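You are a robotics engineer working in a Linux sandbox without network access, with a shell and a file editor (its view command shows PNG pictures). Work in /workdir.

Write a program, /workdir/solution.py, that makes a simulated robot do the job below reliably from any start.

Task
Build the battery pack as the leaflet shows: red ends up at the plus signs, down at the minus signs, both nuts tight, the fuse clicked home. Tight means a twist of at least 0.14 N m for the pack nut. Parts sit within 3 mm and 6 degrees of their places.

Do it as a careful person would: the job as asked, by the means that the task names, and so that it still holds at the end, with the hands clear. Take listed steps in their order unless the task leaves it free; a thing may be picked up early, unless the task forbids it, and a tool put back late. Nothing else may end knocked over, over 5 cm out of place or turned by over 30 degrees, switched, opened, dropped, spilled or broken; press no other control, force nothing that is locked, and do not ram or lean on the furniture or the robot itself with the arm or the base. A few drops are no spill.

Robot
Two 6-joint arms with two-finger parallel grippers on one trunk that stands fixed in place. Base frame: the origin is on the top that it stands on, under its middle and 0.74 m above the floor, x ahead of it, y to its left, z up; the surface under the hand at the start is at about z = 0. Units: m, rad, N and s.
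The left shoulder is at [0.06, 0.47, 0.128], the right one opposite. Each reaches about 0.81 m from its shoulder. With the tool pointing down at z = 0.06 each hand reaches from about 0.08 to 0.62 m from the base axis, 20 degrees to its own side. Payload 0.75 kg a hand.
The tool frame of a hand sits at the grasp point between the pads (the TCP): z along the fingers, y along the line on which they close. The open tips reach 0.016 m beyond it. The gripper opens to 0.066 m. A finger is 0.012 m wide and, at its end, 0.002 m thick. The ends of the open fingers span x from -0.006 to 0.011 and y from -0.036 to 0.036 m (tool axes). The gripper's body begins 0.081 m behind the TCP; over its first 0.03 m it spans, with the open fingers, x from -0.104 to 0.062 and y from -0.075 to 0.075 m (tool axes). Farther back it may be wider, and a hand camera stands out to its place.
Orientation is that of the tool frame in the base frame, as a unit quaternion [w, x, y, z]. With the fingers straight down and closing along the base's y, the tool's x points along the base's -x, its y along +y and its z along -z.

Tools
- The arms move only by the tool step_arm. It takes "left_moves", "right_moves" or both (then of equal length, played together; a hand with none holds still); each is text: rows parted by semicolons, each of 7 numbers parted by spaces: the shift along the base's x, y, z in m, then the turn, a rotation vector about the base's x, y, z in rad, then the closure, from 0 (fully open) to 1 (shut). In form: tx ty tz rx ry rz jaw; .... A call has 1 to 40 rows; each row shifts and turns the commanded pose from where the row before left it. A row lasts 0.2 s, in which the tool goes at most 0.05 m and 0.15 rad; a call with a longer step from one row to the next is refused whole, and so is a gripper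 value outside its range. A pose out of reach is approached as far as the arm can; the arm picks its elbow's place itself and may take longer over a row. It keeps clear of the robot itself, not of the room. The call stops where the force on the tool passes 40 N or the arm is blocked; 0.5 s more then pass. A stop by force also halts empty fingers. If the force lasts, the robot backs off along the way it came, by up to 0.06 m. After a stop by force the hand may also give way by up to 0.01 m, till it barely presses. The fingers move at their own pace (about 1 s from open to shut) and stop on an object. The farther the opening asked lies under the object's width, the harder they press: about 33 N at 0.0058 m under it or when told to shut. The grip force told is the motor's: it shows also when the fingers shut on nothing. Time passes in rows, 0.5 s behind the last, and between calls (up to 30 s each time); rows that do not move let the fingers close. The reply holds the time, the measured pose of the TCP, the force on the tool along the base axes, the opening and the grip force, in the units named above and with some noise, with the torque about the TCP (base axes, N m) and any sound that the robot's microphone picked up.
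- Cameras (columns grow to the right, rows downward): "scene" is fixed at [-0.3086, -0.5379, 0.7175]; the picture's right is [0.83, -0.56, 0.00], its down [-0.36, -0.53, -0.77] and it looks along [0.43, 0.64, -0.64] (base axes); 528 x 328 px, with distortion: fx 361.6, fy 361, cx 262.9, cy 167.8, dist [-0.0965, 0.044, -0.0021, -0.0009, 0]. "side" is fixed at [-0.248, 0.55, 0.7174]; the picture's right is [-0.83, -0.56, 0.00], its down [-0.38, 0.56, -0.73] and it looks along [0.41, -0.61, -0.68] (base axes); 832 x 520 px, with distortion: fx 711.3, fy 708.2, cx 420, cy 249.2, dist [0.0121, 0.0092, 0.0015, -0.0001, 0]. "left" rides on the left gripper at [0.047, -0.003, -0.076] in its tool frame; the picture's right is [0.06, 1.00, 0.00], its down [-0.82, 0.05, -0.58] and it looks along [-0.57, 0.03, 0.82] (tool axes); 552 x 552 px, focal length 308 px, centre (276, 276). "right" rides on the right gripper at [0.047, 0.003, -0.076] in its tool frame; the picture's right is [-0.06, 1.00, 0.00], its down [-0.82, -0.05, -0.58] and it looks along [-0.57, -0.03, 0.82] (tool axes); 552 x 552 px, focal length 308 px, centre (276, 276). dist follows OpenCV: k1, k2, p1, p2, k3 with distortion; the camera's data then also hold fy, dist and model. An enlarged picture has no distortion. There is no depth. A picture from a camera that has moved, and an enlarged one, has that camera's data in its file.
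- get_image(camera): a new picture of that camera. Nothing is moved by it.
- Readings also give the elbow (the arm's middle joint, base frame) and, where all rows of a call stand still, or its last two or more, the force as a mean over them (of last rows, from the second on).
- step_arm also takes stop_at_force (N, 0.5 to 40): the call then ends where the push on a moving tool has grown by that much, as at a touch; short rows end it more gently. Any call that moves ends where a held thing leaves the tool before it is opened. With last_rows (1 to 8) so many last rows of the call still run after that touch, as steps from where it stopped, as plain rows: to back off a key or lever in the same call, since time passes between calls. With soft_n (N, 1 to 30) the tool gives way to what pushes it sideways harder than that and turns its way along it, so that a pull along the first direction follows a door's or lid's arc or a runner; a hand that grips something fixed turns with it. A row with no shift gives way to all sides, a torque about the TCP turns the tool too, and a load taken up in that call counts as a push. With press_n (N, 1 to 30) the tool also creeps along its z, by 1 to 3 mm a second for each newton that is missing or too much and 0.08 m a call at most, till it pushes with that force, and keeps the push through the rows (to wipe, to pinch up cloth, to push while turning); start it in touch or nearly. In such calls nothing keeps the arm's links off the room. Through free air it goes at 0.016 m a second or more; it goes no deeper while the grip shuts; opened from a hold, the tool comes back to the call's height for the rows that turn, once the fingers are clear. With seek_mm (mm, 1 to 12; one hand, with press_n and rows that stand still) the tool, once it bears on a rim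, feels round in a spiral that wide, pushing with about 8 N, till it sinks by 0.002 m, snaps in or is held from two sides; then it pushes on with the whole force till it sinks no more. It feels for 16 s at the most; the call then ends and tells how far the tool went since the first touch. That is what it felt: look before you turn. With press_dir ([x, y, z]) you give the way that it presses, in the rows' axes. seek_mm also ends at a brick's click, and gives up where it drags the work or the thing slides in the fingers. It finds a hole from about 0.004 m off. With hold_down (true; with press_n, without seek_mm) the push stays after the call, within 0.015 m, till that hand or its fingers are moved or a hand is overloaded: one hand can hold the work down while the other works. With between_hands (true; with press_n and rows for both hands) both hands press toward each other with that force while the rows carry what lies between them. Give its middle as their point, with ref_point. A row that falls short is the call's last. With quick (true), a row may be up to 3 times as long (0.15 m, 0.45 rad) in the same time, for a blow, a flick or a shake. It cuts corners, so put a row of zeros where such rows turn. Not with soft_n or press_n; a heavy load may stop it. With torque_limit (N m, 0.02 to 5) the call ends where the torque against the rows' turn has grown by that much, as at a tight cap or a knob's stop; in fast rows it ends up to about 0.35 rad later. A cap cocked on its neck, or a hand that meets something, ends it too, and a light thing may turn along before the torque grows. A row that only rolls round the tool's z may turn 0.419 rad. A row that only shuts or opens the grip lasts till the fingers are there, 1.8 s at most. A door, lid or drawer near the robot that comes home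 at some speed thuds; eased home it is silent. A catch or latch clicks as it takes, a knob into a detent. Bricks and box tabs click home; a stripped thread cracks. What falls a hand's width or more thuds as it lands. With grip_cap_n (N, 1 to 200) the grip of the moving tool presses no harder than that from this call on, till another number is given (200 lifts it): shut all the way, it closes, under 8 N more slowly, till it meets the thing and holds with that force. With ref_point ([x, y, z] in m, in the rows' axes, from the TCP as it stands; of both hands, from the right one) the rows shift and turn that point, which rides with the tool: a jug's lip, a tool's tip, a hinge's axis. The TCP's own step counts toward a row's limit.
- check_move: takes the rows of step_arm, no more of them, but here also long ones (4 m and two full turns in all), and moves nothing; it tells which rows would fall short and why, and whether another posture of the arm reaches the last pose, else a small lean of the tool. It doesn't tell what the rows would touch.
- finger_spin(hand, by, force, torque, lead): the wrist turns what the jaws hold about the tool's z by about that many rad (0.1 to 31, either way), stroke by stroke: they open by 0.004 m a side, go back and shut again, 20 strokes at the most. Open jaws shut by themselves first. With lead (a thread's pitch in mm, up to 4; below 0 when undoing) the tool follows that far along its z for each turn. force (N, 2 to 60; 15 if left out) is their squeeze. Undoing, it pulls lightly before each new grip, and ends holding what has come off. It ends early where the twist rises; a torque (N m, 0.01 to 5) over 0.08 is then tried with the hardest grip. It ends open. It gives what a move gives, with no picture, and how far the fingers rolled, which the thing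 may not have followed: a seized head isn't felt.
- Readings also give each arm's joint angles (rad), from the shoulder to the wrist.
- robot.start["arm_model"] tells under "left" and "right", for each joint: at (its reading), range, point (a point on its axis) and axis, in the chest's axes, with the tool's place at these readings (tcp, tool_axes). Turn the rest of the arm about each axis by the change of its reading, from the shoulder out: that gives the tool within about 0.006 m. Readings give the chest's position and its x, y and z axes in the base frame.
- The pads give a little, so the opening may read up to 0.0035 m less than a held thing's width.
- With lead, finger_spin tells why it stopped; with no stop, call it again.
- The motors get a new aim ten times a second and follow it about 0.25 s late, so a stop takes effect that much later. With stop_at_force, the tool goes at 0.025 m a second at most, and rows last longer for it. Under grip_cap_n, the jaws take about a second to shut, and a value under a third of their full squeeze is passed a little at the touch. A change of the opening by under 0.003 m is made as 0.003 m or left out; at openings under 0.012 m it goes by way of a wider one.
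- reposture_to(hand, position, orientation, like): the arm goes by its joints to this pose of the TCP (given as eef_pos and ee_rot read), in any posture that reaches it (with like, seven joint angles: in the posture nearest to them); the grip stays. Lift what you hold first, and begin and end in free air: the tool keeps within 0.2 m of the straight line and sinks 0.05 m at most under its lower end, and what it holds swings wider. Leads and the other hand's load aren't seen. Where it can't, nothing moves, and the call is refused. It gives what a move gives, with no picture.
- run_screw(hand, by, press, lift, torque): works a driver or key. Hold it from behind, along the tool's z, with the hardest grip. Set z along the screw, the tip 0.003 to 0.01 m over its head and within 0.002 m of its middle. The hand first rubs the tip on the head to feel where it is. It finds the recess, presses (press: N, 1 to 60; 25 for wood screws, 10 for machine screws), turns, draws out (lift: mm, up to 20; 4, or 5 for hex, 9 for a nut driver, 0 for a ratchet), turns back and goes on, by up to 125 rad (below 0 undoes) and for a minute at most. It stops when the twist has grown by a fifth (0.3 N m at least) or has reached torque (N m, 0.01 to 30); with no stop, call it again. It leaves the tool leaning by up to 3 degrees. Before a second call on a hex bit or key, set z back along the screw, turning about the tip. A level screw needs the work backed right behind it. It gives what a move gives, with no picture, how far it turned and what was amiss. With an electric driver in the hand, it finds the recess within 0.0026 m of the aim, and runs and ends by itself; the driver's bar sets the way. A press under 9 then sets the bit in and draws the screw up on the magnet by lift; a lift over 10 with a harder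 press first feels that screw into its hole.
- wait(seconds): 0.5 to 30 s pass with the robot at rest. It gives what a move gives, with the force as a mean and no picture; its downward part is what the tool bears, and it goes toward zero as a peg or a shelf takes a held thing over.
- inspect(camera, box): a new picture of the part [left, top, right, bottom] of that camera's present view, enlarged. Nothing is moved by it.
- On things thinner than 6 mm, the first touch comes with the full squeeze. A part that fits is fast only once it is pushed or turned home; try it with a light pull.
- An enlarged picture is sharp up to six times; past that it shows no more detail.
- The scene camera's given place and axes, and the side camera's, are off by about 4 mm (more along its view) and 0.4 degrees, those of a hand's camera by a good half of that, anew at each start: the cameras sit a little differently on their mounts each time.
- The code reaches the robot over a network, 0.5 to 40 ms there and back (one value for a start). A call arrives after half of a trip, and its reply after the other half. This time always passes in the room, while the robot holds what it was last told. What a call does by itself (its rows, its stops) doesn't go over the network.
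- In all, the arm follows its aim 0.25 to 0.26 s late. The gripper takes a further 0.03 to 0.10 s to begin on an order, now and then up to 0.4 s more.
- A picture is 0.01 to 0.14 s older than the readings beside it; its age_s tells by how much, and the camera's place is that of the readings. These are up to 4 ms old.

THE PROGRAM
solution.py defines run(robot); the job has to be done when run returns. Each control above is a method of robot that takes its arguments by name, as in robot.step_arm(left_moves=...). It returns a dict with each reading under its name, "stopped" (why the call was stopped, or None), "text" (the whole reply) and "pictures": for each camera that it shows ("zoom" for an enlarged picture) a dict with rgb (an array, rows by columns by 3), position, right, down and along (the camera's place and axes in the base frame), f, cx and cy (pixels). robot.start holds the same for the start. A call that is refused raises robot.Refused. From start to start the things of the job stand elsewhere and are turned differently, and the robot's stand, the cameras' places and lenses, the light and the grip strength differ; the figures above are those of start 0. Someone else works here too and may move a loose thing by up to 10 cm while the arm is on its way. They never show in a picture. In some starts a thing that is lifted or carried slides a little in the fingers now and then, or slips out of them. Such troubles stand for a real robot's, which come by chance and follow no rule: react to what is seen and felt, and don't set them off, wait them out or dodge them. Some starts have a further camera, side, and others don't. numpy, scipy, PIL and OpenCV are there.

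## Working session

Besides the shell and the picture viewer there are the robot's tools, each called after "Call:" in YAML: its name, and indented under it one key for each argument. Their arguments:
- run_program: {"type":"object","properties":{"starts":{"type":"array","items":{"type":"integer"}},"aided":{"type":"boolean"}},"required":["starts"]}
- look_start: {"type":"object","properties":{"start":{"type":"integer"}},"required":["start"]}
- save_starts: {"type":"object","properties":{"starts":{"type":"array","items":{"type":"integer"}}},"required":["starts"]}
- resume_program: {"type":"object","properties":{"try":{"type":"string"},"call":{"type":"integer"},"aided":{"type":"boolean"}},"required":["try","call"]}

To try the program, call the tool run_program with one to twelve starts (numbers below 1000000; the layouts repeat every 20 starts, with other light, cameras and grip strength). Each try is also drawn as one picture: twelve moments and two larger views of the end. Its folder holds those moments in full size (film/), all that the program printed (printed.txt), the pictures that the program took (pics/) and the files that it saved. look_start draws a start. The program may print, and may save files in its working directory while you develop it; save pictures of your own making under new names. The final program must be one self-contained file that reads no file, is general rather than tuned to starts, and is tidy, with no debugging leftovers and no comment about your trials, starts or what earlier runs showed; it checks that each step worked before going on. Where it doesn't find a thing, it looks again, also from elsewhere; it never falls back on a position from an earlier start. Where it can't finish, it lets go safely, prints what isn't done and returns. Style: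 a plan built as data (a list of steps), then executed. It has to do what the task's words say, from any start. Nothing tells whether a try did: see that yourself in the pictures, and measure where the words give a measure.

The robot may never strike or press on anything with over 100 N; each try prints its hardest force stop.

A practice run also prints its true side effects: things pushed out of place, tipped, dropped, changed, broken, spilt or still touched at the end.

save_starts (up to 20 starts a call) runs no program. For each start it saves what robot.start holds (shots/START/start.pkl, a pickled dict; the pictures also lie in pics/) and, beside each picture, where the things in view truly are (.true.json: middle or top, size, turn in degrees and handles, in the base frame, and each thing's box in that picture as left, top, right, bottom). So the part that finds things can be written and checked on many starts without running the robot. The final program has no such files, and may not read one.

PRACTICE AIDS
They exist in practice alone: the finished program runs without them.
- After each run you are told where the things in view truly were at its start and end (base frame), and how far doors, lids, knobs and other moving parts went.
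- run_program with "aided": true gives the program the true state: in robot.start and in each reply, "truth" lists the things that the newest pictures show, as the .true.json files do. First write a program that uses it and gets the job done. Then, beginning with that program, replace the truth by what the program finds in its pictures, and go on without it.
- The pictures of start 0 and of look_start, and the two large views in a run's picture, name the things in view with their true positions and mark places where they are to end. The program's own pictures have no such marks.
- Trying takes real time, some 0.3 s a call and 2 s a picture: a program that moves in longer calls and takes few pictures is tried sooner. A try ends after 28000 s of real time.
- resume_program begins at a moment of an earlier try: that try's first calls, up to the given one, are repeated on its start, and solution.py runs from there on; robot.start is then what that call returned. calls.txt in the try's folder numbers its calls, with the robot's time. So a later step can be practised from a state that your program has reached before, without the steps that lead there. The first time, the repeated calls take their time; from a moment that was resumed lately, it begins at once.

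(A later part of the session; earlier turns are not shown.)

View /workdir/start0/pics/000_side.png

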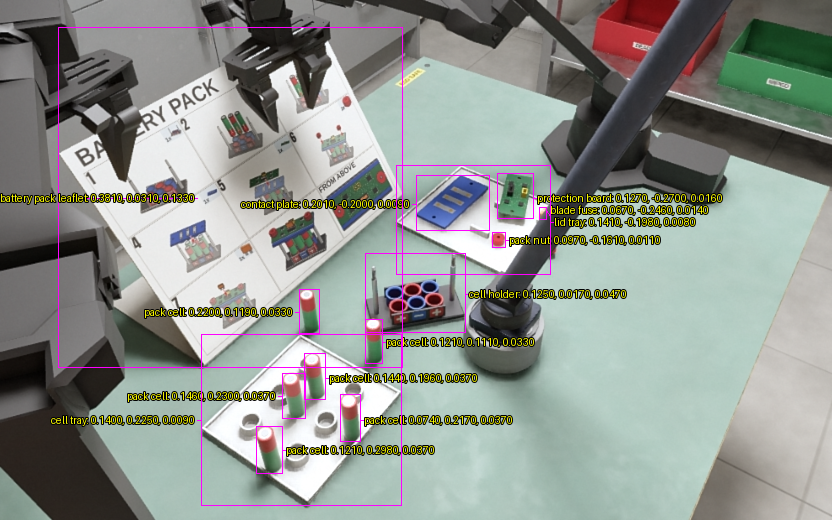

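Call:
run_program:
  starts: [0,1,2,4,5,7,9,11,13,16,17,18]
  aided: true

```text
start 0: the program ran to its end; ended at 1929 s after 1107 calls; force stops 1, the hardest at 40 N; side effects: none; picture: runs/038_start0/film.png
truly, at the start (base frame, m): cell holder middle [0.125, 0.017, 0.047], turned -132.0 degrees; pack cell middle [0.144, 0.196, 0.037], turned 167.0 degrees; pack cell middle [0.074, 0.217, 0.037], turned -170.0 degrees; pack cell middle [0.121, 0.298, 0.037], turned -2.0 degrees; pack cell middle [0.146, 0.23, 0.037], turned 6.0 degrees; pack cell middle [0.22, 0.119, 0.033], turned 121.0 degrees; pack cell middle [0.121, 0.111, 0.033], turned -79.0 degrees; contact plate middle [0.201, -0.2, 0.009], turned -92.0 degrees; protection board middle [0.127, -0.27, 0.016], turned 112.0 degrees; blade fuse middle [0.067, -0.246, 0.014], turned -92.0 degrees; pack nut middle [0.097, -0.161, 0.011], turned -79.0 degrees; pack nut middle [0.028, -0.187, 0.009], turned 70.0 degrees; battery pack leaflet middle [0.381, 0.031, 0.133], turned -91.0 degrees; lid tray middle [0.141, -0.198, 0.008], turned -92.0 degrees; cell tray middle [0.14, 0.225, 0.009], turned -90.0 degrees
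truly, at the end (base frame, m): cell holder middle [0.211, -0.011, 0.047], turned -143.0 degrees; pack cell middle [0.237, -0.006, 0.041], turned 79.0 degrees; pack cell middle [0.199, -0.035, 0.042], turned 132.0 degrees; pack cell middle [0.222, 0.013, 0.041], turned -112.0 degrees; pack cell middle [0.203, -0.002, 0.041], turned -16.0 degrees; pack cell middle [0.184, -0.016, 0.042], turned 94.0 degrees; pack cell middle [0.218, -0.021, 0.042], turned -26.0 degrees; contact plate middle [0.21, -0.011, 0.074], turned -142.0 degrees; protection board middle [0.211, -0.01, 0.085], turned -143.0 degrees; blade fuse middle [0.062, -0.263, 0.011], turned 73.0 degrees; pack nut middle [0.252, 0.02, 0.088], turned -19.0 degrees; pack nut middle [0.169, -0.043, 0.09], turned -134.0 degrees; cell tray middle [0.14, 0.226, 0.009], turned -90.0 degrees; lid tray middle [0.141, -0.199, 0.008], turned -92.0 degrees; battery pack leaflet middle [0.388, 0.032, 0.133], turned -91.0 degrees
Trouble while trying to put in a cell of the back row: the cell slipped out of the fingers.
Trouble while trying to put on the contact plate: the plate slipped out of the fingers.
Trouble while trying to put on the second nut: the nut slipped out of the fingers.
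Trouble while trying to put on the second nut: the nut is not where it was.
Trouble while trying to put on the second nut: the nut is not where it was.
Trouble while trying to put on the second nut: the nut is not where it was.
Trouble while trying to push in the fuse: the fuse slipped out of the fingers.
Trouble while trying to push in the fuse: no fuse can be picked up.
Trouble while trying to push in the fuse: the fuse is not where it was.
Trouble while trying to push in the fuse: the fuse is not where it was.
Trouble while trying to push in the fuse: no fuse can be picked up.
Trouble while trying to push in the fuse: the fuse is not where it was.
Trouble while trying to push in the fuse: the fuse is not where it was.
Trouble while trying to push in the fuse: no fuse can be picked up.
Trouble while trying to push in the fuse: no fuse can be picked up.
Trouble while trying to push in the fuse: the fingers missed the fuse.
Not done: push in the fuse; recheck second nut; recheck first nut; take the hands away.

start 1: the program ran to its end; ended at 1487 s after 935 calls; force stops 0; side effects: none; picture: runs/038_start1/film.png
truly, at the start (base frame, m): cell holder middle [0.23, 0.066, 0.047], turned 171.0 degrees; pack cell middle [0.205, 0.304, 0.037], turned -89.0 degrees; pack cell middle [0.242, 0.212, 0.037], turned -71.0 degrees; pack cell middle [0.282, 0.16, 0.033], turned 51.0 degrees; pack cell middle [0.173, 0.266, 0.037], turned 75.0 degrees; pack cell middle [0.275, 0.255, 0.037], turned -89.0 degrees; pack cell middle [0.309, 0.204, 0.037], turned 178.0 degrees; contact plate middle [0.3, -0.14, 0.009], turned -90.0 degrees; protection board middle [0.285, -0.206, 0.018], turned 17.0 degrees; blade fuse middle [0.168, -0.19,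 0.014], turned -90.0 degrees; pack nut middle [0.188, -0.073, 0.011], turned -52.0 degrees; pack nut middle [0.168, -0.135, 0.011], turned -90.0 degrees; lid tray middle [0.24, -0.14, 0.008], turned -90.0 degrees; battery pack leaflet middle [0.482, 0.161, 0.133], turned -95.0 degrees; cell tray middle [0.24, 0.254, 0.009], turned -89.0 degrees
truly, at the end (base frame, m): cell holder middle [0.198, 0.012, 0.047], turned 153.0 degrees; pack cell middle [0.183, 0.034, 0.041], turned -29.0 degrees; pack cell middle [0.214, -0.01, 0.041], turned -106.0 degrees; pack cell middle [0.193, 0.001, 0.041], turned 114.0 degrees; pack cell middle [0.225, 0.011, 0.041], turned -27.0 degrees; pack cell middle [0.204, 0.023, 0.041], turned 0.0 degrees; pack cell middle [0.171, 0.012, 0.041], turned 21.0 degrees; contact plate middle [0.198, 0.012, 0.074], turned -28.0 degrees; protection board middle [0.198, 0.012, 0.085], turned 152.0 degrees; blade fuse middle [0.202, 0.02, 0.094], turned 152.0 degrees; pack nut middle [0.244, -0.012, 0.089], turned 8.0 degrees; pack nut middle [0.152, 0.036, 0.089], turned 149.0 degrees; cell tray middle [0.24, 0.255, 0.009], turned -89.0 degrees; lid tray middle [0.24, -0.14, 0.008], turned -90.0 degrees; battery pack leaflet middle [0.482, 0.161, 0.133], turned -95.0 degrees
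Trouble while trying to put in a cell of the back row: the cell slipped out of the fingers.
Trouble while trying to put on the board: the board slipped out of the fingers.
Trouble while trying to put on the first nut: the nut slipped out of the fingers.
Trouble while trying to push in the fuse: the fuse slipped out of the fingers.
Trouble while trying to push in the fuse: the fuse is not where it was.
The pack is built.

start 2: the program ran to its end; ended at 1434 s after 918 calls; force stops 0; side effects: none; picture: runs/038_start2/film.png
truly, at the start (base frame, m): cell holder middle [0.198, -0.002, 0.047], turned 127.0 degrees; pack cell middle [0.103, 0.239, 0.037], turned 16.0 degrees; pack cell middle [0.176, 0.278, 0.037], turned 32.0 degrees; pack cell middle [0.133, 0.278, 0.037], turned -139.0 degrees; pack cell middle [0.201, 0.11, 0.033], turned -128.0 degrees; pack cell middle [0.102, 0.179, 0.037], turned -79.0 degrees; pack cell middle [0.224, 0.145, 0.037], turned 25.0 degrees; contact plate middle [0.25, -0.19, 0.009], turned -90.0 degrees; protection board middle [0.205, -0.284, 0.013], turned 110.0 degrees; blade fuse middle [0.118, -0.24, 0.014], turned -90.0 degrees; pack nut middle [0.16, -0.14, 0.011], turned 171.0 degrees; pack nut middle [0.118, -0.185, 0.011], turned -90.0 degrees; battery pack leaflet middle [0.427, 0.024, 0.133], turned -93.0 degrees; lid tray middle [0.19, -0.19, 0.008], turned -90.0 degrees; cell tray middle [0.17, 0.205, 0.009], turned -90.0 degrees
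truly, at the end (base frame, m): cell holder middle [0.212, 0.014, 0.047], turned 140.0 degrees; pack cell middle [0.186, 0.021, 0.041], turned 4.0 degrees; pack cell middle [0.22, 0.023, 0.041], turned 34.0 degrees; pack cell middle [0.238, 0.008, 0.041], turned 135.0 degrees; pack cell middle [0.204, 0.005, 0.041], turned -35.0 degrees; pack cell middle [0.201, 0.039, 0.041], turned 108.0 degrees; pack cell middle [0.222, -0.01, 0.041], turned 175.0 degrees; contact plate middle [0.211, 0.014, 0.074], turned -41.0 degrees; protection board middle [0.212, 0.014, 0.085], turned 140.0 degrees; blade fuse middle [0.218, 0.021, 0.094], turned -41.0 degrees; pack nut middle [0.172, 0.048, 0.089], turned 97.0 degrees; pack nut middle [0.252, -0.019, 0.089], turned -172.0 degrees; cell tray middle [0.17, 0.206, 0.009], turned -90.0 degrees; lid tray middle [0.19, -0.19, 0.008], turned -90.0 degrees; battery pack leaflet middle [0.427, 0.024, 0.133], turned -93.0 degrees
Trouble while trying to put in a cell of the back row: the cell slipped out of the fingers.
Trouble while trying to put on the first nut: the nut slipped out of the fingers.
Trouble while trying to push in the fuse: the fuse slipped out of the fingers.
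The pack is built.

start 4: the program ran to its end; ended at 1342 s after 851 calls; force stops 0; side effects: none; picture: runs/038_start4/film.png
truly, at the start (base frame, m): cell holder middle [0.257, 0.055, 0.047], turned 136.0 degrees; pack cell middle [0.288, 0.347, 0.033], turned -153.0 degrees; pack cell middle [0.239, 0.216, 0.037], turned -123.0 degrees; pack cell middle [0.181, 0.192, 0.037], turned 159.0 degrees; pack cell middle [0.316, 0.288, 0.037], turned -51.0 degrees; pack cell middle [0.303, 0.232, 0.037], turned -77.0 degrees; pack cell middle [0.246, 0.157, 0.033], turned -131.0 degrees; contact plate middle [0.294, -0.154, 0.009], turned -94.0 degrees; protection board middle [0.218, -0.09, 0.018], turned -28.0 degrees; blade fuse middle [0.159, -0.195, 0.014], turned -94.0 degrees; pack nut middle [0.124, -0.041, 0.007], turned 53.0 degrees; pack nut middle [0.146, -0.141, 0.011], turned -117.0 degrees; lid tray middle [0.234, -0.15, 0.008], turned -94.0 degrees; battery pack leaflet middle [0.481, 0.142, 0.133], turned -92.0 degrees; cell tray middle [0.246, 0.253, 0.009], turned -95.0 degrees
truly, at the end (base frame, m): cell holder middle [0.242, 0.006, 0.047], turned 164.0 degrees; pack cell middle [0.223, 0.024, 0.041], turned 86.0 degrees; pack cell middle [0.216, 0.001, 0.041], turned -28.0 degrees; pack cell middle [0.262, -0.012, 0.041], turned -143.0 degrees; pack cell middle [0.269, 0.011, 0.041], turned -82.0 degrees; pack cell middle [0.246, 0.017, 0.041], turned -2.0 degrees; pack cell middle [0.239, -0.006, 0.041], turned 122.0 degrees; contact plate middle [0.242, 0.005, 0.074], turned -16.0 degrees; protection board middle [0.242, 0.005, 0.085], turned 164.0 degrees; blade fuse middle [0.245, 0.014, 0.094],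 turned -16.0 degrees; pack nut middle [0.192, 0.02, 0.089], turned -87.0 degrees; pack nut middle [0.292, -0.008, 0.089], turned 38.0 degrees; cell tray middle [0.246, 0.253, 0.009], turned -95.0 degrees; lid tray middle [0.235, -0.151, 0.008], turned -93.0 degrees; battery pack leaflet middle [0.481, 0.142, 0.133], turned -92.0 degrees
Trouble while trying to put in a cell of the front row: the cell slipped out of the fingers.
Trouble while trying to put on the second nut: the nut slipped out of the fingers.
Trouble while trying to push in the fuse: the fuse slipped out of the fingers.
The pack is built.

start 5: the program ran to its end; ended at 1451 s after 900 calls; force stops 0; side effects: none; picture: runs/038_start5/film.png
truly, at the start (base frame, m): cell holder middle [0.285, 0.049, 0.047], turned 178.0 degrees; pack cell middle [0.348, 0.159, 0.033], turned 136.0 degrees; pack cell middle [0.29, 0.197, 0.037], turned 92.0 degrees; pack cell middle [0.232, 0.161, 0.033], turned -170.0 degrees; pack cell middle [0.293, 0.298, 0.037], turned -172.0 degrees; pack cell middle [0.278, 0.239, 0.037], turned 55.0 degrees; pack cell middle [0.325, 0.205, 0.037], turned -90.0 degrees; contact plate middle [0.35, -0.14, 0.009], turned -90.0 degrees; protection board middle [0.307, -0.205, 0.017], turned -115.0 degrees; blade fuse middle [0.218, -0.19, 0.014], turned -90.0 degrees; pack nut middle [0.225, -0.063, 0.011], turned -131.0 degrees; pack nut middle [0.202, -0.164, 0.011], turned 173.0 degrees; cell tray middle [0.29, 0.255, 0.009], turned -90.0 degrees; lid tray middle [0.29, -0.14, 0.008], turned -90.0 degrees; battery pack leaflet middle [0.529, 0.126, 0.133], turned -90.0 degrees
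truly, at the end (base frame, m): cell holder middle [0.245, 0.013, 0.047], turned 170.0 degrees; pack cell middle [0.266, -0.004, 0.041], turned -57.0 degrees; pack cell middle [0.219, 0.005, 0.041], turned 165.0 degrees; pack cell middle [0.243, 0.001, 0.041], turned -75.0 degrees; pack cell middle [0.271, 0.02, 0.041], turned 69.0 degrees; pack cell middle [0.247, 0.024, 0.041], turned 99.0 degrees; pack cell middle [0.223, 0.029, 0.041], turned -170.0 degrees; contact plate middle [0.244, 0.012, 0.074], turned -11.0 degrees; protection board middle [0.245, 0.013, 0.085], turned 169.0 degrees; blade fuse middle [0.247, 0.022, 0.094], turned -11.0 degrees; pack nut middle [0.296, 0.004, 0.089], turned 164.0 degrees; pack nut middle [0.194, 0.022, 0.089], turned -42.0 degrees; cell tray middle [0.29, 0.256, 0.009], turned -90.0 degrees; lid tray middle [0.29, -0.141, 0.008], turned -90.0 degrees; battery pack leaflet middle [0.529, 0.126, 0.133], turned -90.0 degrees
Trouble while trying to put in a cell of the front row: the cell slipped out of the fingers.
Trouble while trying to put on the contact plate: the board slipped out of the fingers.
Trouble while trying to put on the first nut: the nut slipped out of the fingers.
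Trouble while trying to push in the fuse: the fuse slipped out of the fingers.
The pack is built.

start 7: the program ran to its end; ended at 1367 s after 853 calls; force stops 0; side effects: none; picture: runs/038_start7/film.png
truly, at the start (base frame, m): cell holder middle [0.275, 0.062, 0.047], turned 171.0 degrees; pack cell middle [0.2, 0.2, 0.033], turned 32.0 degrees; pack cell middle [0.234, 0.161, 0.033], turned -16.0 degrees; pack cell middle [0.345, 0.321, 0.037], turned 73.0 degrees; pack cell middle [0.291, 0.205, 0.037], turned -123.0 degrees; pack cell middle [0.292, 0.241, 0.037], turned -173.0 degrees; pack cell middle [0.2, 0.335, 0.033], turned 75.0 degrees; contact plate middle [0.35, -0.14, 0.009], turned -90.0 degrees; protection board middle [0.341, -0.229, 0.014], turned -103.0 degrees; blade fuse middle [0.218, -0.19, 0.014], turned -90.0 degrees; pack nut middle [0.246, -0.068, 0.011], turned 34.0 degrees; pack nut middle [0.176, -0.125, 0.009], turned -89.0 degrees; lid tray middle [0.29, -0.14, 0.008], turned -90.0 degrees; battery pack leaflet middle [0.535, 0.09, 0.133], turned -86.0 degrees; cell tray middle [0.29, 0.255, 0.009], turned -90.0 degrees
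truly, at the end (base frame, m): cell holder middle [0.243, 0.012, 0.047], turned 165.0 degrees; pack cell middle [0.263, -0.006, 0.041], turned 175.0 degrees; pack cell middle [0.24, 0.0, 0.041], turned 75.0 degrees; pack cell middle [0.223, 0.029, 0.041], turned 133.0 degrees; pack cell middle [0.207, 0.106, 0.009], turned -60.0 degrees; pack cell middle [0.246, 0.023, 0.041], turned 38.0 degrees; pack cell middle [0.27, 0.017, 0.041], turned 63.0 degrees; contact plate middle [0.243, 0.011, 0.074], turned -15.0 degrees; protection board middle [0.243, 0.011, 0.085], turned 165.0 degrees; blade fuse middle [0.246, 0.02, 0.094], turned 165.0 degrees; pack nut middle [0.293, -0.002, 0.089], turned 155.0 degrees; pack nut middle [0.193, 0.025, 0.089], turned 87.0 degrees; cell tray middle [0.29, 0.255, 0.009], turned -90.0 degrees; lid tray middle [0.291, -0.14, 0.008], turned -90.0 degrees
Trouble while trying to put in a cell of the back row: the cell slipped out of the fingers.
Trouble while trying to put on the board: the board slipped out of the fingers.
Trouble while trying to put on the first nut: the nut slipped out of the fingers.
Trouble while trying to push in the fuse: the fuse slipped out of the fingers.
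The pack is built.

start 9: the program ran to its end; ended at 1424 s after 876 calls; force stops 0; side effects: none; picture: runs/038_start9/film.png
truly, at the start (base frame, m): cell holder middle [0.276, 0.05, 0.047], turned 88.0 degrees; pack cell middle [0.349, 0.309, 0.037], turned 162.0 degrees; pack cell middle [0.272, 0.24, 0.037], turned 86.0 degrees; pack cell middle [0.323, 0.159, 0.033], turned -34.0 degrees; pack cell middle [0.296, 0.301, 0.037], turned -21.0 degrees; pack cell middle [0.357, 0.222, 0.037], turned -154.0 degrees; pack cell middle [0.29, 0.201, 0.037], turned 50.0 degrees; contact plate middle [0.35, -0.14, 0.009], turned -90.0 degrees; protection board middle [0.356, -0.081, 0.018], turned 168.0 degrees; blade fuse middle [0.218, -0.19, 0.014], turned -90.0 degrees; pack nut middle [0.201, -0.083, 0.011], turned -171.0 degrees; pack nut middle [0.218, -0.135, 0.011], turned -90.0 degrees; lid tray middle [0.29, -0.14, 0.008], turned -90.0 degrees; battery pack leaflet middle [0.537, 0.002, 0.133], turned -89.0 degrees; cell tray middle [0.29, 0.255, 0.009], turned -90.0 degrees
truly, at the end (base frame, m): cell holder middle [0.211, 0.025, 0.047], turned 147.0 degrees; pack cell middle [0.238, 0.022, 0.041], turned -138.0 degrees; pack cell middle [0.184, 0.028, 0.041], turned 75.0 degrees; pack cell middle [0.204, 0.015, 0.041], turned -156.0 degrees; pack cell middle [0.198, 0.048, 0.041], turned -157.0 degrees; pack cell middle [0.218, 0.035, 0.041], turned 1.0 degrees; pack cell middle [0.224, 0.002, 0.041], turned -67.0 degrees; contact plate middle [0.21, 0.025, 0.074], turned -33.0 degrees; protection board middle [0.211, 0.025, 0.085], turned 147.0 degrees; blade fuse middle [0.216, 0.033, 0.094], turned -33.0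 degrees; pack nut middle [0.255, -0.003, 0.089], turned 11.0 degrees; pack nut middle [0.168, 0.054, 0.089], turned -51.0 degrees; cell tray middle [0.29, 0.255, 0.009], turned -90.0 degrees; lid tray middle [0.291, -0.14, 0.008], turned -90.0 degrees
Trouble while trying to put in a cell of the front row: the cell slipped out of the fingers.
Trouble while trying to put on the contact plate: the plate slipped out of the fingers.
Trouble while trying to put on the first nut: the nut slipped out of the fingers.
Trouble while trying to push in the fuse: the fuse slipped out of the fingers.
The pack is built.

start 11: the program ran to its end; ended at 1481 s after 908 calls; force stops 0; side effects: none; picture: runs/038_start11/film.png
truly, at the start (base frame, m): cell holder middle [0.292, -0.016, 0.047], turned 15.0 degrees; pack cell middle [0.381, 0.182, 0.033], turned -5.0 degrees; pack cell middle [0.306, 0.196, 0.037], turned 57.0 degrees; pack cell middle [0.255, 0.105, 0.037], turned -90.0 degrees; pack cell middle [0.223, 0.134, 0.037], turned 95.0 degrees; pack cell middle [0.247, 0.177, 0.037], turned -27.0 degrees; pack cell middle [0.345, 0.227, 0.037], turned -95.0 degrees; contact plate middle [0.341, -0.252, 0.009], turned 90.0 degrees; protection board middle [0.199, -0.157, 0.018], turned -177.0 degrees; blade fuse middle [0.215, -0.276, 0.014], turned -93.0 degrees; pack nut middle [0.219, -0.17, 0.012], turned -93.0 degrees; pack nut middle [0.197, -0.228, 0.011], turned 14.0 degrees; lid tray middle [0.289, -0.23, 0.008], turned -93.0 degrees; cell tray middle [0.29, 0.155, 0.009], turned -90.0 degrees; battery pack leaflet middle [0.527, -0.021, 0.133], turned -92.0 degrees
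truly, at the end (base frame, m): cell holder middle [0.237, -0.002, 0.047], turned 7.0 degrees; pack cell middle [0.238, -0.014, 0.041], turned 137.0 degrees; pack cell middle [0.259, 0.013, 0.041], turned -111.0 degrees; pack cell middle [0.235, 0.01, 0.041], turned 169.0 degrees; pack cell middle [0.212, 0.007, 0.041], turned 122.0 degrees; pack cell middle [0.262, -0.011, 0.041], turned -168.0 degrees; pack cell middle [0.215, -0.017, 0.041], turned -89.0 degrees; contact plate middle [0.237, -0.001, 0.074], turned -173.0 degrees; protection board middle [0.237, -0.001, 0.085], turned 7.0 degrees; blade fuse middle [0.239, -0.01, 0.094], turned 7.0 degrees; pack nut middle [0.289, 0.005, 0.088], turned -169.0 degrees; pack nut middle [0.186, -0.008, 0.089], turned 58.0 degrees; lid tray middle [0.289, -0.23, 0.008], turned -93.0 degrees; cell tray middle [0.29, 0.155, 0.009], turned -90.0 degrees
Trouble while trying to put in a cell of the back row: the cell slipped out of the fingers.
Trouble while trying to put on the contact plate: the plate slipped out of the fingers.
Trouble while trying to put on the second nut: the nut slipped out of the fingers.
Trouble while trying to push in the fuse: the fuse slipped out of the fingers.
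The pack is built.

start 13: the program ran to its end; ended at 1727 s after 1075 calls; force stops 0; side effects: none; picture: runs/038_start13/film.png
truly, at the start (base frame, m): cell holder middle [0.323, 0.061, 0.047], turned 8.0 degrees; pack cell middle [0.297, 0.317, 0.037], turned 113.0 degrees; pack cell middle [0.285, 0.27, 0.037], turned -51.0 degrees; pack cell middle [0.263, 0.204, 0.037], turned -92.0 degrees; pack cell middle [0.342, 0.324, 0.037], turned 137.0 degrees; pack cell middle [0.234, 0.297, 0.037], turned 120.0 degrees; pack cell middle [0.365, 0.193, 0.037], turned -40.0 degrees; contact plate middle [0.35, -0.141, 0.009], turned -91.0 degrees; protection board middle [0.299, -0.067, 0.016], turned -161.0 degrees; blade fuse middle [0.217, -0.189, 0.014], turned -91.0 degrees; pack nut middle [0.217, -0.06, 0.011], turned 105.0 degrees; pack nut middle [0.218, -0.134, 0.011], turned -91.0 degrees; lid tray middle [0.29, -0.14, 0.008], turned -91.0 degrees; battery pack leaflet middle [0.541, 0.09, 0.133], turned -87.0 degrees; cell tray middle [0.299, 0.253, 0.009], turned -92.0 degrees
truly, at the end (base frame, m): cell holder middle [0.236, 0.015, 0.047], turned -38.0 degrees; pack cell middle [0.229, 0.006, 0.041], turned 176.0 degrees; pack cell middle [0.262, 0.01, 0.041], turned -162.0 degrees; pack cell middle [0.243, 0.024, 0.041], turned 135.0 degrees; pack cell middle [0.21, 0.02, 0.041], turned 85.0 degrees; pack cell middle [0.247, -0.009, 0.041], turned -139.0 degrees; pack cell middle [0.225, 0.039, 0.041], turned -4.0 degrees; contact plate middle [0.237, 0.015, 0.074], turned -38.0 degrees; protection board middle [0.237, 0.015, 0.085], turned -38.0 degrees; blade fuse middle [0.23, 0.008, 0.095], turned 143.0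 degrees; pack nut middle [0.195, 0.047, 0.089], turned -5.0 degrees; pack nut middle [0.277, -0.017, 0.089], turned 27.0 degrees; cell tray middle [0.299, 0.253, 0.009], turned -92.0 degrees; lid tray middle [0.286, -0.15, 0.008], turned -88.0 degrees
Trouble while trying to put in a cell of the front row: the cell slipped out of the fingers.
Trouble while trying to put on the contact plate: the plate slipped out of the fingers.
Trouble while trying to put on the first nut: the nut slipped out of the fingers.
Trouble while trying to put on the first nut: the nut is not where it was.
Trouble while trying to tighten the second nut: the holder is not where it was.
Trouble while trying to push in the fuse: the fuse slipped out of the fingers.
The pack is built.

start 16: the program ran to its end; ended at 1577 s after 986 calls; force stops 1, the hardest at 52 N; side effects: none; picture: runs/038_start16/film.png
truly, at the start (base frame, m): cell holder middle [0.238, -0.002, 0.047], turned 115.0 degrees; pack cell middle [0.149, 0.137, 0.033], turned 110.0 degrees; pack cell middle [0.264, 0.133, 0.037], turned -138.0 degrees; pack cell middle [0.224, 0.229, 0.037], turned -63.0 degrees; pack cell middle [0.275, 0.255, 0.037], turned -90.0 degrees; pack cell middle [0.261, 0.222, 0.037], turned -18.0 degrees; pack cell middle [0.365, 0.262, 0.009], turned -92.0 degrees; contact plate middle [0.3, -0.205, 0.009], turned -87.0 degrees; protection board middle [0.267, -0.243, 0.019], turned 109.0 degrees; blade fuse middle [0.171, -0.263, 0.014], turned -87.0 degrees; pack nut middle [0.165, -0.158, 0.011], turned -87.0 degrees; pack nut middle [0.201, -0.21, 0.011], turned -81.0 degrees; battery pack leaflet middle [0.495, 0.094, 0.133], turned -91.0 degrees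; cell tray middle [0.24, 0.205, 0.009], turned -90.0 degrees; lid tray middle [0.24, -0.209, 0.008], turned -87.0 degrees
truly, at the end (base frame, m): cell holder middle [0.205, 0.018, 0.047], turned 143.0 degrees; pack cell middle [0.217, -0.006, 0.041], turned -87.0 degrees; pack cell middle [0.198, 0.009, 0.041], turned 110.0 degrees; pack cell middle [0.212, 0.028, 0.041], turned 136.0 degrees; pack cell middle [0.231, 0.013, 0.041], turned -128.0 degrees; pack cell middle [0.178, 0.023, 0.041], turned 173.0 degrees; pack cell middle [0.193, 0.042, 0.041], turned -157.0 degrees; contact plate middle [0.204, 0.018, 0.074], turned 143.0 degrees; protection board middle [0.204, 0.018, 0.085], turned 143.0 degrees; blade fuse middle [0.211, 0.024, 0.099], turned -39.0 degrees; pack nut middle [0.163, 0.049, 0.089], turned -86.0 degrees; pack nut middle [0.247, -0.013, 0.089], turned -166.0 degrees; lid tray middle [0.24, -0.215, 0.008], turned -85.0 degrees; cell tray middle [0.24, 0.205, 0.009], turned -90.0 degrees; battery pack leaflet middle [0.496, 0.094, 0.133], turned -91.0 degrees
Trouble while trying to put in a cell of the front row: the cell slipped out of the fingers.
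Trouble while trying to put on the board: the board slipped out of the fingers.
Trouble while trying to put on the second nut: the nut slipped out of the fingers.
Trouble while trying to push in the fuse: the fuse slipped out of the fingers.
Trouble while trying to push in the fuse: the fingers missed the fuse.
The pack is built.

start 17: the program ran to its end; ended at 1705 s after 1083 calls; force stops 2, the hardest at 40 N; side effects: none; picture: runs/038_start17/film.png
truly, at the start (base frame, m): cell holder middle [0.213, 0.014, 0.047], turned -18.0 degrees; pack cell middle [0.204, 0.228, 0.037], turned -179.0 degrees; pack cell middle [0.149, 0.292, 0.033], turned 0.0 degrees; pack cell middle [0.18, 0.14, 0.037], turned -162.0 degrees; pack cell middle [0.15, 0.187, 0.033], turned -116.0 degrees; pack cell middle [0.275, 0.205, 0.037], turned -90.0 degrees; pack cell middle [0.327, 0.112, 0.033], turned -164.0 degrees; contact plate middle [0.3, -0.19, 0.009], turned -90.0 degrees; protection board middle [0.258, -0.29, 0.012], turned 23.0 degrees; blade fuse middle [0.168, -0.24, 0.014], turned -90.0 degrees; pack nut middle [0.168, -0.135, 0.011], turned -90.0 degrees; pack nut middle [0.121, -0.189, 0.007], turned 50.0 degrees; battery pack leaflet middle [0.485, 0.097, 0.133], turned -87.0 degrees; cell tray middle [0.24, 0.205, 0.009], turned -90.0 degrees; lid tray middle [0.24, -0.19, 0.008], turned -90.0 degrees
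truly, at the end (base frame, m): cell holder middle [0.236, 0.031, 0.047], turned -24.0 degrees; pack cell middle [0.231, 0.021, 0.041], turned 143.0 degrees; pack cell middle [0.209, 0.03, 0.041], turned 78.0 degrees; pack cell middle [0.253, 0.011, 0.041], turned -105.0 degrees; pack cell middle [0.219, 0.052, 0.041], turned -42.0 degrees; pack cell middle [0.263, 0.033, 0.041], turned 67.0 degrees; pack cell middle [0.241, 0.043, 0.041], turned -113.0 degrees; contact plate middle [0.236, 0.032, 0.074], turned -25.0 degrees; protection board middle [0.236, 0.032, 0.085], turned -24.0 degrees; blade fuse middle [0.232, 0.024, 0.095], turned -26.0 degrees; pack nut middle [0.283, 0.01, 0.089], turned 14.0 degrees; pack nut middle [0.188, 0.053, 0.089], turned 33.0 degrees; lid tray middle [0.241, -0.19, 0.008], turned -89.0 degrees; cell tray middle [0.24, 0.205, 0.009], turned -90.0 degrees; battery pack leaflet middle [0.485, 0.097, 0.133], turned -87.0 degrees
Trouble while trying to put in a cell of the back row: the cell slipped out of the fingers.
Trouble while trying to put on the second nut: the nut slipped out of the fingers.
Trouble while trying to put on the second nut: the right arm does not reach.
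Trouble while trying to put on the second nut: the right arm does not reach.
Trouble while trying to push in the fuse: the fuse slipped out of the fingers.
Trouble while trying to push in the fuse: no fuse can be picked up.
Trouble while trying to push in the fuse: no fuse can be picked up.
The pack is built.

start 18: the program ran to its end; ended at 1461 s after 951 calls; force stops 0; side effects: none; picture: runs/038_start18/film.png
truly, at the start (base frame, m): cell holder middle [0.222, 0.046, 0.047], turned 179.0 degrees; pack cell middle [0.187, 0.217, 0.037], turned 161.0 degrees; pack cell middle [0.266, 0.286, 0.037], turned -17.0 degrees; pack cell middle [0.234, 0.183, 0.037], turned -101.0 degrees; pack cell middle [0.329, 0.166, 0.033], turned -121.0 degrees; pack cell middle [0.195, 0.16, 0.033], turned 93.0 degrees; pack cell middle [0.275, 0.205, 0.037], turned -90.0 degrees; contact plate middle [0.3, -0.14, 0.009], turned -90.0 degrees; protection board middle [0.179, -0.113, 0.021], turned 36.0 degrees; blade fuse middle [0.168, -0.19, 0.014], turned -90.0 degrees; pack nut middle [0.168, -0.085, 0.011], turned -90.0 degrees; battery pack leaflet middle [0.482, 0.038, 0.133], turned -92.0 degrees; lid tray middle [0.24, -0.14, 0.008], turned -90.0 degrees; cell tray middle [0.24, 0.255, 0.009], turned -90.0 degrees
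truly, at the end (base frame, m): cell holder middle [0.211, 0.018, 0.047], turned 149.0 degrees; pack cell middle [0.197, 0.04, 0.041], turned 26.0 degrees; pack cell middle [0.238, 0.016, 0.041], turned 57.0 degrees; pack cell middle [0.225, -0.005, 0.041], turned -66.0 degrees; pack cell middle [0.184, 0.02, 0.041], turned -177.0 degrees; pack cell middle [0.205, 0.008, 0.041], turned -28.0 degrees; pack cell middle [0.217, 0.028, 0.041], turned 0.0 degrees; contact plate middle [0.211, 0.018, 0.074], turned -31.0 degrees; protection board middle [0.21, 0.017, 0.085], turned 149.0 degrees; blade fuse middle [0.215, 0.025, 0.095], turned 151.0 degrees; pack nut middle [0.166, 0.045, 0.089], turned 96.0 degrees; pack nut middle [0.255, -0.009, 0.089], turned 142.0 degrees; cell tray middle [0.24, 0.255, 0.009], turned -90.0 degrees; lid tray middle [0.24, -0.14, 0.008], turned -90.0 degrees; battery pack leaflet middle [0.482, 0.038, 0.133], turned -92.0 degrees
Trouble while trying to put in a cell of the front row: the cell slipped out of the fingers.
Trouble while trying to put on the board: the board slipped out of the fingers.
Trouble while trying to put on the first nut: the nut slipped out of the fingers.
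Trouble while trying to push in the fuse: the fuse slipped out of the fingers.
The pack is built.
```

```bash
cd /workdir; for d in runs/038_*; do echo "== $d"; grep -v "steer\| try" $d/trace.txt | awk '/==== step (16|17|19|20)/{if(t)print t; t=""} /twists/{t=$0} /crack/{print}' | sed 's/\[(.*//' | cut -c1-120; done; grep -v "steer\| try\|>>" runs/038_start7/trace.txt | grep -B3 -A22 "FORCED SLIP cell" | cut -c1-220
```

```text
== runs/038_start0
[817  1399]   twists [0.27] 
[920  1548]   twists [0.07 0.13 0.19 0.18 0.21] 
== runs/038_start1
[630  1013]   twists [0.12 0.12 0.15 0.2 ] 
[770  1208]   twists [0.05 0.12 0.12 0.11 0.12 0.15 0.18 0.21] 
[904  1428]   twists [0.22] 
[927  1468]   twists [0.21] 
== runs/038_start11
[669  1113]   twists [0.09 0.14 0.18 0.18 0.1  0.24] 
[781  1267]   twists [0.06 0.11 0.13 0.15 0.14 0.19 0.21] 
[875  1420]   twists [0.2] 
[901  1463]   twists [0.2] 
== runs/038_start13
[775  1285]   twists [0.21] 
[928  1489]   twists [0.08 0.08 0.11 0.14 0.15 0.17 0.19 0.17 0.19 0.21] 
[1040  1664]   twists [0.2] 
[1068  1710]   twists [0.22] 
== runs/038_start16
[694  1134]   twists [0.11 0.13 0.14 0.14 0.14 0.15 0.15 0.18 0.21] 
[797  1278]   twists [0.09 0.13 0.12 0.15 0.16 0.21] 
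[943  1508]   twists [0.2] 
[979  1561]   twists [0.19 0.2 ] 
== runs/038_start17
[706  1144]   twists [0.07 0.15 0.15 0.16 0.16 0.18 0.19 0.17] 
[841  1328]   twists [0.05 0.1  0.13 0.13 0.15 0.16 0.19 0.2 ] 
[1051  1644]   twists [0.21] 
[1076  1690]   twists [0.23] 
== runs/038_start18
[705  1106]   twists [0.1  0.16 0.18 0.18 0.16 0.16 0.2 ] 
[815  1255]   twists [0.08 0.12 0.12 0.14 0.15 0.19 0.21] 
[909  1390]   twists [0.21] 
[943  1441]   twists [0.19 0.21] 
== runs/038_start2
[625  1007]   twists [0.08 0.14 0.15 0.19 0.19 0.2 ] 
[763  1186]   twists [0.09 0.1  0.08 0.11 0.11 0.13 0.16 0.19 0.21] 
[876  1366]   twists [0.23] 
[911  1418]   twists [0.17 0.21] 
== runs/038_start4
[615   982]   twists [0.05 0.11 0.13 0.17 0.2 ] 
[721  1130]   twists [0.08 0.11 0.1  0.12 0.19 0.21] 
[818  1277]   twists [0.2] 
[843  1322]   twists [0.21] 
== runs/038_start5
[643  1054]   twists [0.1  0.1  0.14 0.17 0.21] 
[760  1219]   twists [0.1  0.13 0.13 0.12 0.16 0.18 0.21] 
[868  1389]   twists [0.24] 
[893  1432]   twists [0.21] 
== runs/038_start7
[623  1013]   twists [0.13 0.18 0.2  0.2 ] 
[722  1154]   twists [0.09 0.15 0.16 0.2  0.2 ] 
[819  1302]   twists [0.22] 
[846  1349]   twists [0.22] 
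== runs/038_start9
[634  1052]   twists [0.1  0.15 0.21] 
[750  1212]   twists [0.07 0.1  0.11 0.12 0.14 0.15 0.2 ] 
[846  1366]   twists [0.21] 
[869  1407]   twists [0.2] 
[119   201] pick cell left [298.47 205.61  34.26] yaw 135.001
[122   209]   sight cell 0.652 86 moved [-1.42 -1.37  2.37 -0.09  0.    0.  ] [297.05 204.24  36.63]
[126   214]   closed on cell left 0.017 [ 0.71 -0.3   0.78 -0.09 -0.02 -0.18]
[128   218] FORCED SLIP cell [281.78 144.56 128.24]
[130   220] TROUBLE the cell slipped out of the fingers
[142   236]   surveyed [(True, array([218.87, 105.31,   2.35]), array([-0.83, -0.55, -0.13])), (True, array([299.39, 242.38,  34.39]), array([0., 0., 1.]))] [('holder', [243, 22, 47], 157.0, 0), ('k cell', [260, 2, 42], 
[144   265]   sight holder 0.878 374 moved [-1.29 -0.02 -0.22  0.03  0.01 -0.01] [249.76  20.76   0.02]
[144   265]   sight cell 0.526 41 moved [-1.64 -1.61 -6.91 -1.92  1.34 -0.  ] [221.31  17.34  35.09]
[144   265]   seated [-1.64 -1.61 -6.91 -1.92  1.34 -0.  ]
[144   265] ==== step 6 put in a cell of the front row
[152   275]   surveyed [(True, array([299.29, 242.05,  34.1 ]), array([ 0., -0.,  1.])), (True, array([353.74, 323.76,  33.57]), array([-0.04, -0.03,  1.  ]))] [('holder', [243, 22, 47], 157.0, 0), ('k cell', [260, 2, 42
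[152   275] pick cell left [299.29 242.05  34.1 ] yaw 135.0
[154   284]   sight cell 0.636 84 moved [-1.11 -1.81  2.56  0.09 -0.14 -0.02] [298.19 240.24  36.66]
[158   289]   closed on cell left 0.017 [ 0.17 -0.06  0.11 -0.26 -0.33 -0.17]
[159   291] hand over [161.11  43.71 170.67] [-0.43 -0.9   0.01] [ 52.82  12.93 129.44 112.66  73.86 -10.53] [  93.06    7.75  137.75 -147.1    60.01  -17.92]
[163   306]   sight cell 0.844 103 moved [-0.42 -1.18  1.38 -0.32  0.15 -0.32] [143.55  12.75 169.96]
[169   314]   closed on cell right 0.017 [-0.5   0.47 -0.7   0.14  0.1  -0.23]
[174   328]   in hand cell 0.888 87 off [-0.98  0.27 -0.72 -0.13 -0.25  0.  ] 0.017
[175   328]   sight holder 0.838 351 moved [-0.48  1.78 -0.17 -0.34 -0.14  0.03] [250.37  22.     0.17]
[177   330]   in hand cell 0.867 85 off [ 0.   -0.01 -0.03 -0.   -0.09  0.  ] 0.017
[178   330]   sight holder 0.876 397 moved [-0.66 -0.02 -0.37  0.01  0.06  0.03] [249.71  21.97  -0.19]
[178   330]   views differ [-0.62 -0.03 -0.37  0.01  0.06  0.03]
[183   337]   over [-0.22 -0.02 -1.52 -0.06 -0.1  -0.03]
[185   340]   entered [-0.52  0.32 -1.    0.14 -0.1  -0.02]
[186   342]   down 0.0 [-0.68 -0.23 -1.22  0.15 -0.04 -0.05]
[187   342]   in hand cell 0.761 54 off [-0.06 -0.06  0.01  0.12 -0.12  0.  ] 0.017
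```

```bash
cd /workdir; grep -v "steer\| try" runs/038_start16/trace.txt | sed -n '/step 17/,/step 18/p' | cut -c1-230
```

```text
[803  1291] ==== step 17 push in the fuse
[803  1291] pick fuse right [ 175.5  -263.56   23.67] yaw -88.914
[805  1294]   sight fuse 0.985 65 moved [-0.29  0.06 -1.74 -0.47 -0.7   2.27] [ 175.21 -263.5    21.94]
[810  1301]   closed on fuse right 0.004 [ 0.22  0.36  0.37 -0.09 -0.18 -0.07]
[811  1302] FORCED SLIP fuse [ 174.96 -263.01   51.33]
[813  1304] TROUBLE the fuse slipped out of the fingers
[825  1321]   surveyed [(True, array([ 185.61, -284.73,    3.14]), array([-1.  ,  0.07, -0.  ]))] [('e fuse', [191, -284, 6], 86.0, 90)]
[825  1321] holder to [210.  10.] 143.402 from [229.99  14.09] 128.402
[825  1321] pick holder right [229.99  14.09   0.67] yaw -51.598
[828  1330]   sight holder 0.774 230 moved [-0.68 -1.52 -1.25 -0.1  -0.07  0.1 ] [229.31  12.56  -0.58]
[835  1340]   closed on holder right 0.052 [ 0.57  0.54  1.72  0.8  -0.3  -0.02]
[841  1350]   sight holder 0.743 220 moved [ 0.7   0.1  -0.63 -0.01 -0.19  0.35] [210.7   10.1   -0.63]
[843  1353]   examine fuse 0.691 [ 184.89 -284.52    4.87] [-1.    0.07 -0.  ] [('e fuse', [191, -284, 6], 86.0, 90)]
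[843  1353] pick fuse right [ 184.89 -284.52    4.87] yaw 176.208
[845  1358]   sight fuse 0.667 84 moved [-0.6   0.22  0.97 -0.09 -1.26 -0.15] [ 184.28 -284.29    5.84]
[851  1366]    >> step_arm stopped in row 1 (right hand): the force on the tool passed its limit at 52 N (the readings are from after the stop); the commanded pose is now the measured one ['stops so far: 1, the hardest at 52 N', '
[851  1366]   closed on fuse right 0.013 [-1.53  7.04 -4.96  0.75  0.08 -0.24]
[852  1367]    >> step_arm None ['stops so far: 1, the hardest at 52 N']
[853  1369]    >> step_arm None ['stops so far: 1, the hardest at 52 N']
[853  1369] TROUBLE the fingers missed the fuse
[854  1370]    >> step_arm None ['stops so far: 1, the hardest at 52 N']
[855  1371]    >> step_arm None ['stops so far: 1, the hardest at 52 N']
[856  1372]    >> step_arm None ['stops so far: 1, the hardest at 52 N']
[857  1375]    >> step_arm None ['stops so far: 1, the hardest at 52 N']
[858  1378]    >> step_arm None ['stops so far: 1, the hardest at 52 N']
[860  1380]    >> step_arm None ['stops so far: 1, the hardest at 52 N']
[862  1383]    >> step_arm None ['stops so far: 1, the hardest at 52 N']
[864  1385]    >> step_arm None ['stops so far: 1, the hardest at 52 N']
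[865  1385]   surveyed [(True, array([ 184.79, -286.91,    3.76]), array([-1.  ,  0.07, -0.  ]))] [('e fuse', [190, -286, 6], 86.0, 90)]
[866  1390]    >> step_arm None ['stops so far: 1, the hardest at 52 N']
[867  1390]   examine fuse 0.781 [ 184.54 -286.93    4.33] [-1.    0.07 -0.  ] [('e fuse', [190, -286, 6], 86.0, 90)]
[867  1390] pick fuse right [ 184.54 -286.93    4.33] yaw -3.919
[868  1398]    >> step_arm None ['stops so far: 1, the hardest at 52 N']
[869  1398]   sight fuse 0.714 85 moved [-0.56  0.17  1.88  0.12  1.62 -0.59] [ 183.98 -286.76    6.21]
[870  1400]    >> step_arm None ['stops so far: 1, the hardest at 52 N']
[871  1401]    >> step_arm None ['stops so far: 1, the hardest at 52 N']
[872  1402]    >> step_arm None ['stops so far: 1, the hardest at 52 N']
[873  1403]    >> step_arm None ['stops so far: 1, the hardest at 52 N']
[873  1403]   closed on fuse right 0.018 [ 0.86  1.21 -1.12 -0.06 -0.08  0.23]
[874  1405]    >> step_arm None ['stops so far: 1, the hardest at 52 N']
[874  1405] hand over [240.36   7.49 186.07] [ 0.12  0.26 -0.96] [69.91 18.87 74.07 -1.64 70.36  5.45] [ 44.43  22.85 111.94 103.96  76.34 -46.47]
[875  1407]    >> step_arm None ['stops so far: 1, the hardest at 52 N']
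[876  1412]    >> step_arm None ['stops so far: 1, the hardest at 52 N']
[877  1418]    >> step_arm None ['stops so far: 1, the hardest at 52 N']
[878  1418]   sight fuse 0.963 52 moved [ 0.02 -4.   -0.23  0.28  0.12  3.2 ] [244.13   9.07 169.89]
[879  1419]    >> step_arm None ['stops so far: 1, the hardest at 52 N']
[880  1421]    >> step_arm None ['stops so far: 1, the hardest at 52 N']
[881  1422]    >> step_arm None ['stops so far: 1, the hardest at 52 N']
[882  1423]    >> step_arm None ['stops so far: 1, the hardest at 52 N']
[883  1424]    >> step_arm None ['stops so far: 1, the hardest at 52 N']
[884  1426]    >> step_arm None ['stops so far: 1, the hardest at 52 N']
[885  1427]    >> step_arm None ['stops so far: 1, the hardest at 52 N']
[885  1427]   closed on fuse left 0.004 [-4.36 -8.76 -3.08 -1.02  0.49 -2.41]
[886  1428]    >> step_arm None ['stops so far: 1, the hardest at 52 N']
[887  1429]    >> step_arm None ['stops so far: 1, the hardest at 52 N']
[888  1433]    >> step_arm None ['stops so far: 1, the hardest at 52 N']
[889  1439]    >> step_arm None ['stops so far: 1, the hardest at 52 N']
[890  1439]   in hand fuse 0.938 30 off [ 0.76  0.31  0.11 -1.07  0.76 -0.35] 0.004
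[891  1439]   sight holder 0.634 173 moved [-1.27 -1.5  -1.25  0.09 -0.11  0.1 ] [210.36   9.99  -0.52]
[892  1441]    >> step_arm None ['stops so far: 1, the hardest at 52 N']
[893  1441]   in hand fuse 0.935 29 off [-0.03  0.01 -0.2  -0.12  0.75 -0.23] 0.004
[894  1441]   sight holder 0.793 226 moved [-0.05  0.55 -0.08  0.2  -0.11  0.08] [210.31  10.53  -0.6 ]
[894  1441]   views differ [-0.26  0.19 -0.05  0.2  -0.11  0.08]
[895  1443]    >> step_arm None ['stops so far: 1, the hardest at 52 N']
[896  1444]    >> step_arm None ['stops so far: 1, the hardest at 52 N']
[897  1446]    >> step_arm None ['stops so far: 1, the hardest at 52 N']
[898  1447]    >> step_arm None ['stops so far: 1, the hardest at 52 N']
[899  1448]    >> step_arm None ['stops so far: 1, the hardest at 52 N']
[900  1449]    >> step_arm None ['stops so far: 1, the hardest at 52 N']
[901  1450]    >> step_arm None ['stops so far: 1, the hardest at 52 N']
[902  1451]    >> step_arm None ['stops so far: 1, the hardest at 52 N']
[903  1452]    >> step_arm None ['stops so far: 1, the hardest at 52 N']
[904  1453]    >> step_arm None ['stops so far: 1, the hardest at 52 N']
[905  1455]    >> step_arm None ['stops so far: 1, the hardest at 52 N']
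[906  1456]    >> step_arm None ['stops so far: 1, the hardest at 52 N']
[906  1456]   over [-0.55  1.34 -2.61  0.21  0.43  0.13]
[907  1457]    >> step_arm None ['stops so far: 1, the hardest at 52 N']
[907  1457]   entered [-0.41  0.39  0.22 -0.24  0.38 -0.19]
[907  1457] [('holder', [207, 11, 47], 144.0, 0), ('e fuse', [210, 18, 104], -36.0, 4)]
[908  1458]    >> step_arm None ['stops so far: 1, the hardest at 52 N']
[908  1458]    press 15 None F [3.3, -5.8, 12.4] w 0.004 tip [ -4.85  -8.51 107.13] lean [ 3.3  -1.53] lag [ 0.05 -0.15  0.69  0.48  0.27 -0.05]
[909  1460]    >> step_arm None ['stops so far: 1, the hardest at 52 N']
[909  1460]    press 19 None F [5.1, -11.1, 18.5] w 0.004 tip [ -4.66  -8.72 106.9 ] lean [ 3.2  -1.56] lag [ 0.1   0.31  0.88  0.63  0.4  -0.08]
[910  1461]    >> step_arm None ['stops so far: 1, the hardest at 52 N']
[910  1461]    press 23 None F [4.9, -10.7, 18.0] w 0.004 tip [ -4.85  -9.25 106.88] lean [ 2.69 -1.75] lag [ 0.41  0.79  1.12  0.31  0.54 -0.06]
[911  1463]    >> step_arm None ['stops so far: 1, the hardest at 52 N']
[911  1463]    press 27 None F [6.5, -13.3, 20.1] w 0.004 tip [ -4.65  -9.96 106.78] lean [ 2.75 -1.74] lag [ 0.44  1.32  1.22  0.62  0.69 -0.05]
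[912  1464]    >> step_arm None ['stops so far: 1, the hardest at 52 N']
[912  1464]    press 31 None F [8.9, -12.7, 22.0] w 0.004 tip [ -4.52 -10.61 106.06] lean [ 2.71 -1.65] lag [ 0.5   1.74  1.39  0.86  0.81 -0.03]
[913  1466]    >> step_arm None ['stops so far: 1, the hardest at 52 N']
[913  1466]    press 35 None F [7.4, -11.1, 23.1] w 0.004 tip [ -4.06 -10.88 104.84] lean [ 2.33 -1.61] lag [ 0.66  2.1   1.57  0.74  0.91 -0.16]
[914  1467]    >> step_arm None ['stops so far: 1, the hardest at 52 N']
[914  1467]    press 39 None F [8.1, -9.1, 23.2] w 0.004 tip [ -3.46 -11.39 103.99] lean [ 2.02 -1.56] lag [ 0.79  2.53  1.71  0.71  1.   -0.18]
[915  1469]    >> step_arm None ['stops so far: 1, the hardest at 52 N']
[915  1469]    press 43 None F [7.8, -8.5, 25.7] w 0.004 tip [ -3.26 -11.48 102.25] lean [ 2.  -1.4] lag [ 0.78  2.81  1.9   0.99  1.16 -0.26]
[916  1470]    >> step_arm None ['stops so far: 1, the hardest at 52 N']
[916  1470]    press 47 None F [8.4, -5.8, 25.7] w 0.004 tip [ -2.04 -12.37 100.01] lean [ 1.69 -0.89] lag [ 0.84  3.    2.15  1.11  0.93 -0.23]
[917  1472]    >> step_arm None ['stops so far: 1, the hardest at 52 N']
[917  1472]    eased F [-2.3, 4.8, -2.3] w 0.004 tip [ -1.14 -12.81 100.15] lean [ 1.29 -0.59] lag [ 0.05 -0.97  0.41  0.05 -0.4  -0.09]
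[918  1472] [('holder', [204, 16, 47], 145.0, 0), ('e fuse', [208, 25, 99], -35.0, 25)]
[919  1473]    >> step_arm None ['stops so far: 1, the hardest at 52 N']
[920  1475]    >> step_arm None ['stops so far: 1, the hardest at 52 N']
[921  1477]    >> step_arm None ['stops so far: 1, the hardest at 52 N']
[922  1477]   sight holder 0.795 248 moved [-2.85  5.04  0.24 -0.26  0.24  1.29] [207.46  15.58  -0.37]
[922  1477]   sight fuse 0.985 65 moved [ 1.31 -1.51  1.52  0.86 -0.06  3.62] [213.7   21.2  105.18]
[922  1477]   seated [ 1.31 -1.51  1.52  0.86 -0.06  3.62]
[922  1477] ==== step 18 recheck second nut
```

```bash
cd /workdir; cat dev/t88.py; for d in runs/0[23]*; do f=$d/trace.txt; [ -f $f ] || continue; p=$(grep -c "eased" $f); s=$(grep -c "heard: snap" $f); [ $p -gt 0 ] && [ $p -ne $s ] && echo "$d pushes $p snaps $s"; done; echo; cat runs/0[23]*/trace.txt | grep -o "heard: [a-z ,]*" | sort | uniq -c
```

```text
from dv import *
import dv
dv.trace=lambda *a: None
for run,ns in (('034_start14',(205,269,321,373)),('030_start29',(90,)),('030_start23',(287,)),('030_start20',(193,)),('030_start27',(321,)),('030_start28',(254,))):
    name,L=[x for x in logs(run) if x[0]==run][0]
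    H=[v for v in kept(run,'sight holder') if v.name==run]
    for n in ns:
        step=max(k for k,(m,_) in (L['states'].items() if isinstance(L['states'],dict) else enumerate(L['states'])) if m<=n)
        done=step-3
        v=[v for v in kept(run,'sight cell') if v.n==n and v.name==run][0]; T=[h for h in H if h.n<=n][-1].T
        out=[]
        for i in range(min(6,done+1)):
            K=HOLDER
            for j in range(done):
                if j!=i: K=K.joined(CELL,CELL_SEATS[j].pose)
            w=v.behind([(K.shape,T)]); tg=T@CELL_SEATS[i].pose
            f=refine(w,CELL.shape,[tg],0.008,(2,2,8,2,2,2))
            if f.merit<0.65: f=best_of([f,refine(w,CELL.shape,[tg,f.pose],0.016,(2,2,8,2,2,2))])
            o=gap_between(tg,f.pose)/MM; out.append(f"{'EMPTY ' if i==done else ''}{f.merit:.2f} z{o[2]:.1f} xy{norm(o[:2]):.1f}")
        print(run,n,' | '.join(out))
runs/030_start31 pushes 2 snaps 0
runs/038_start16 pushes 1 snaps 0
runs/038_start17 pushes 4 snaps 1

     61 heard: snap
     50 heard: thud
```

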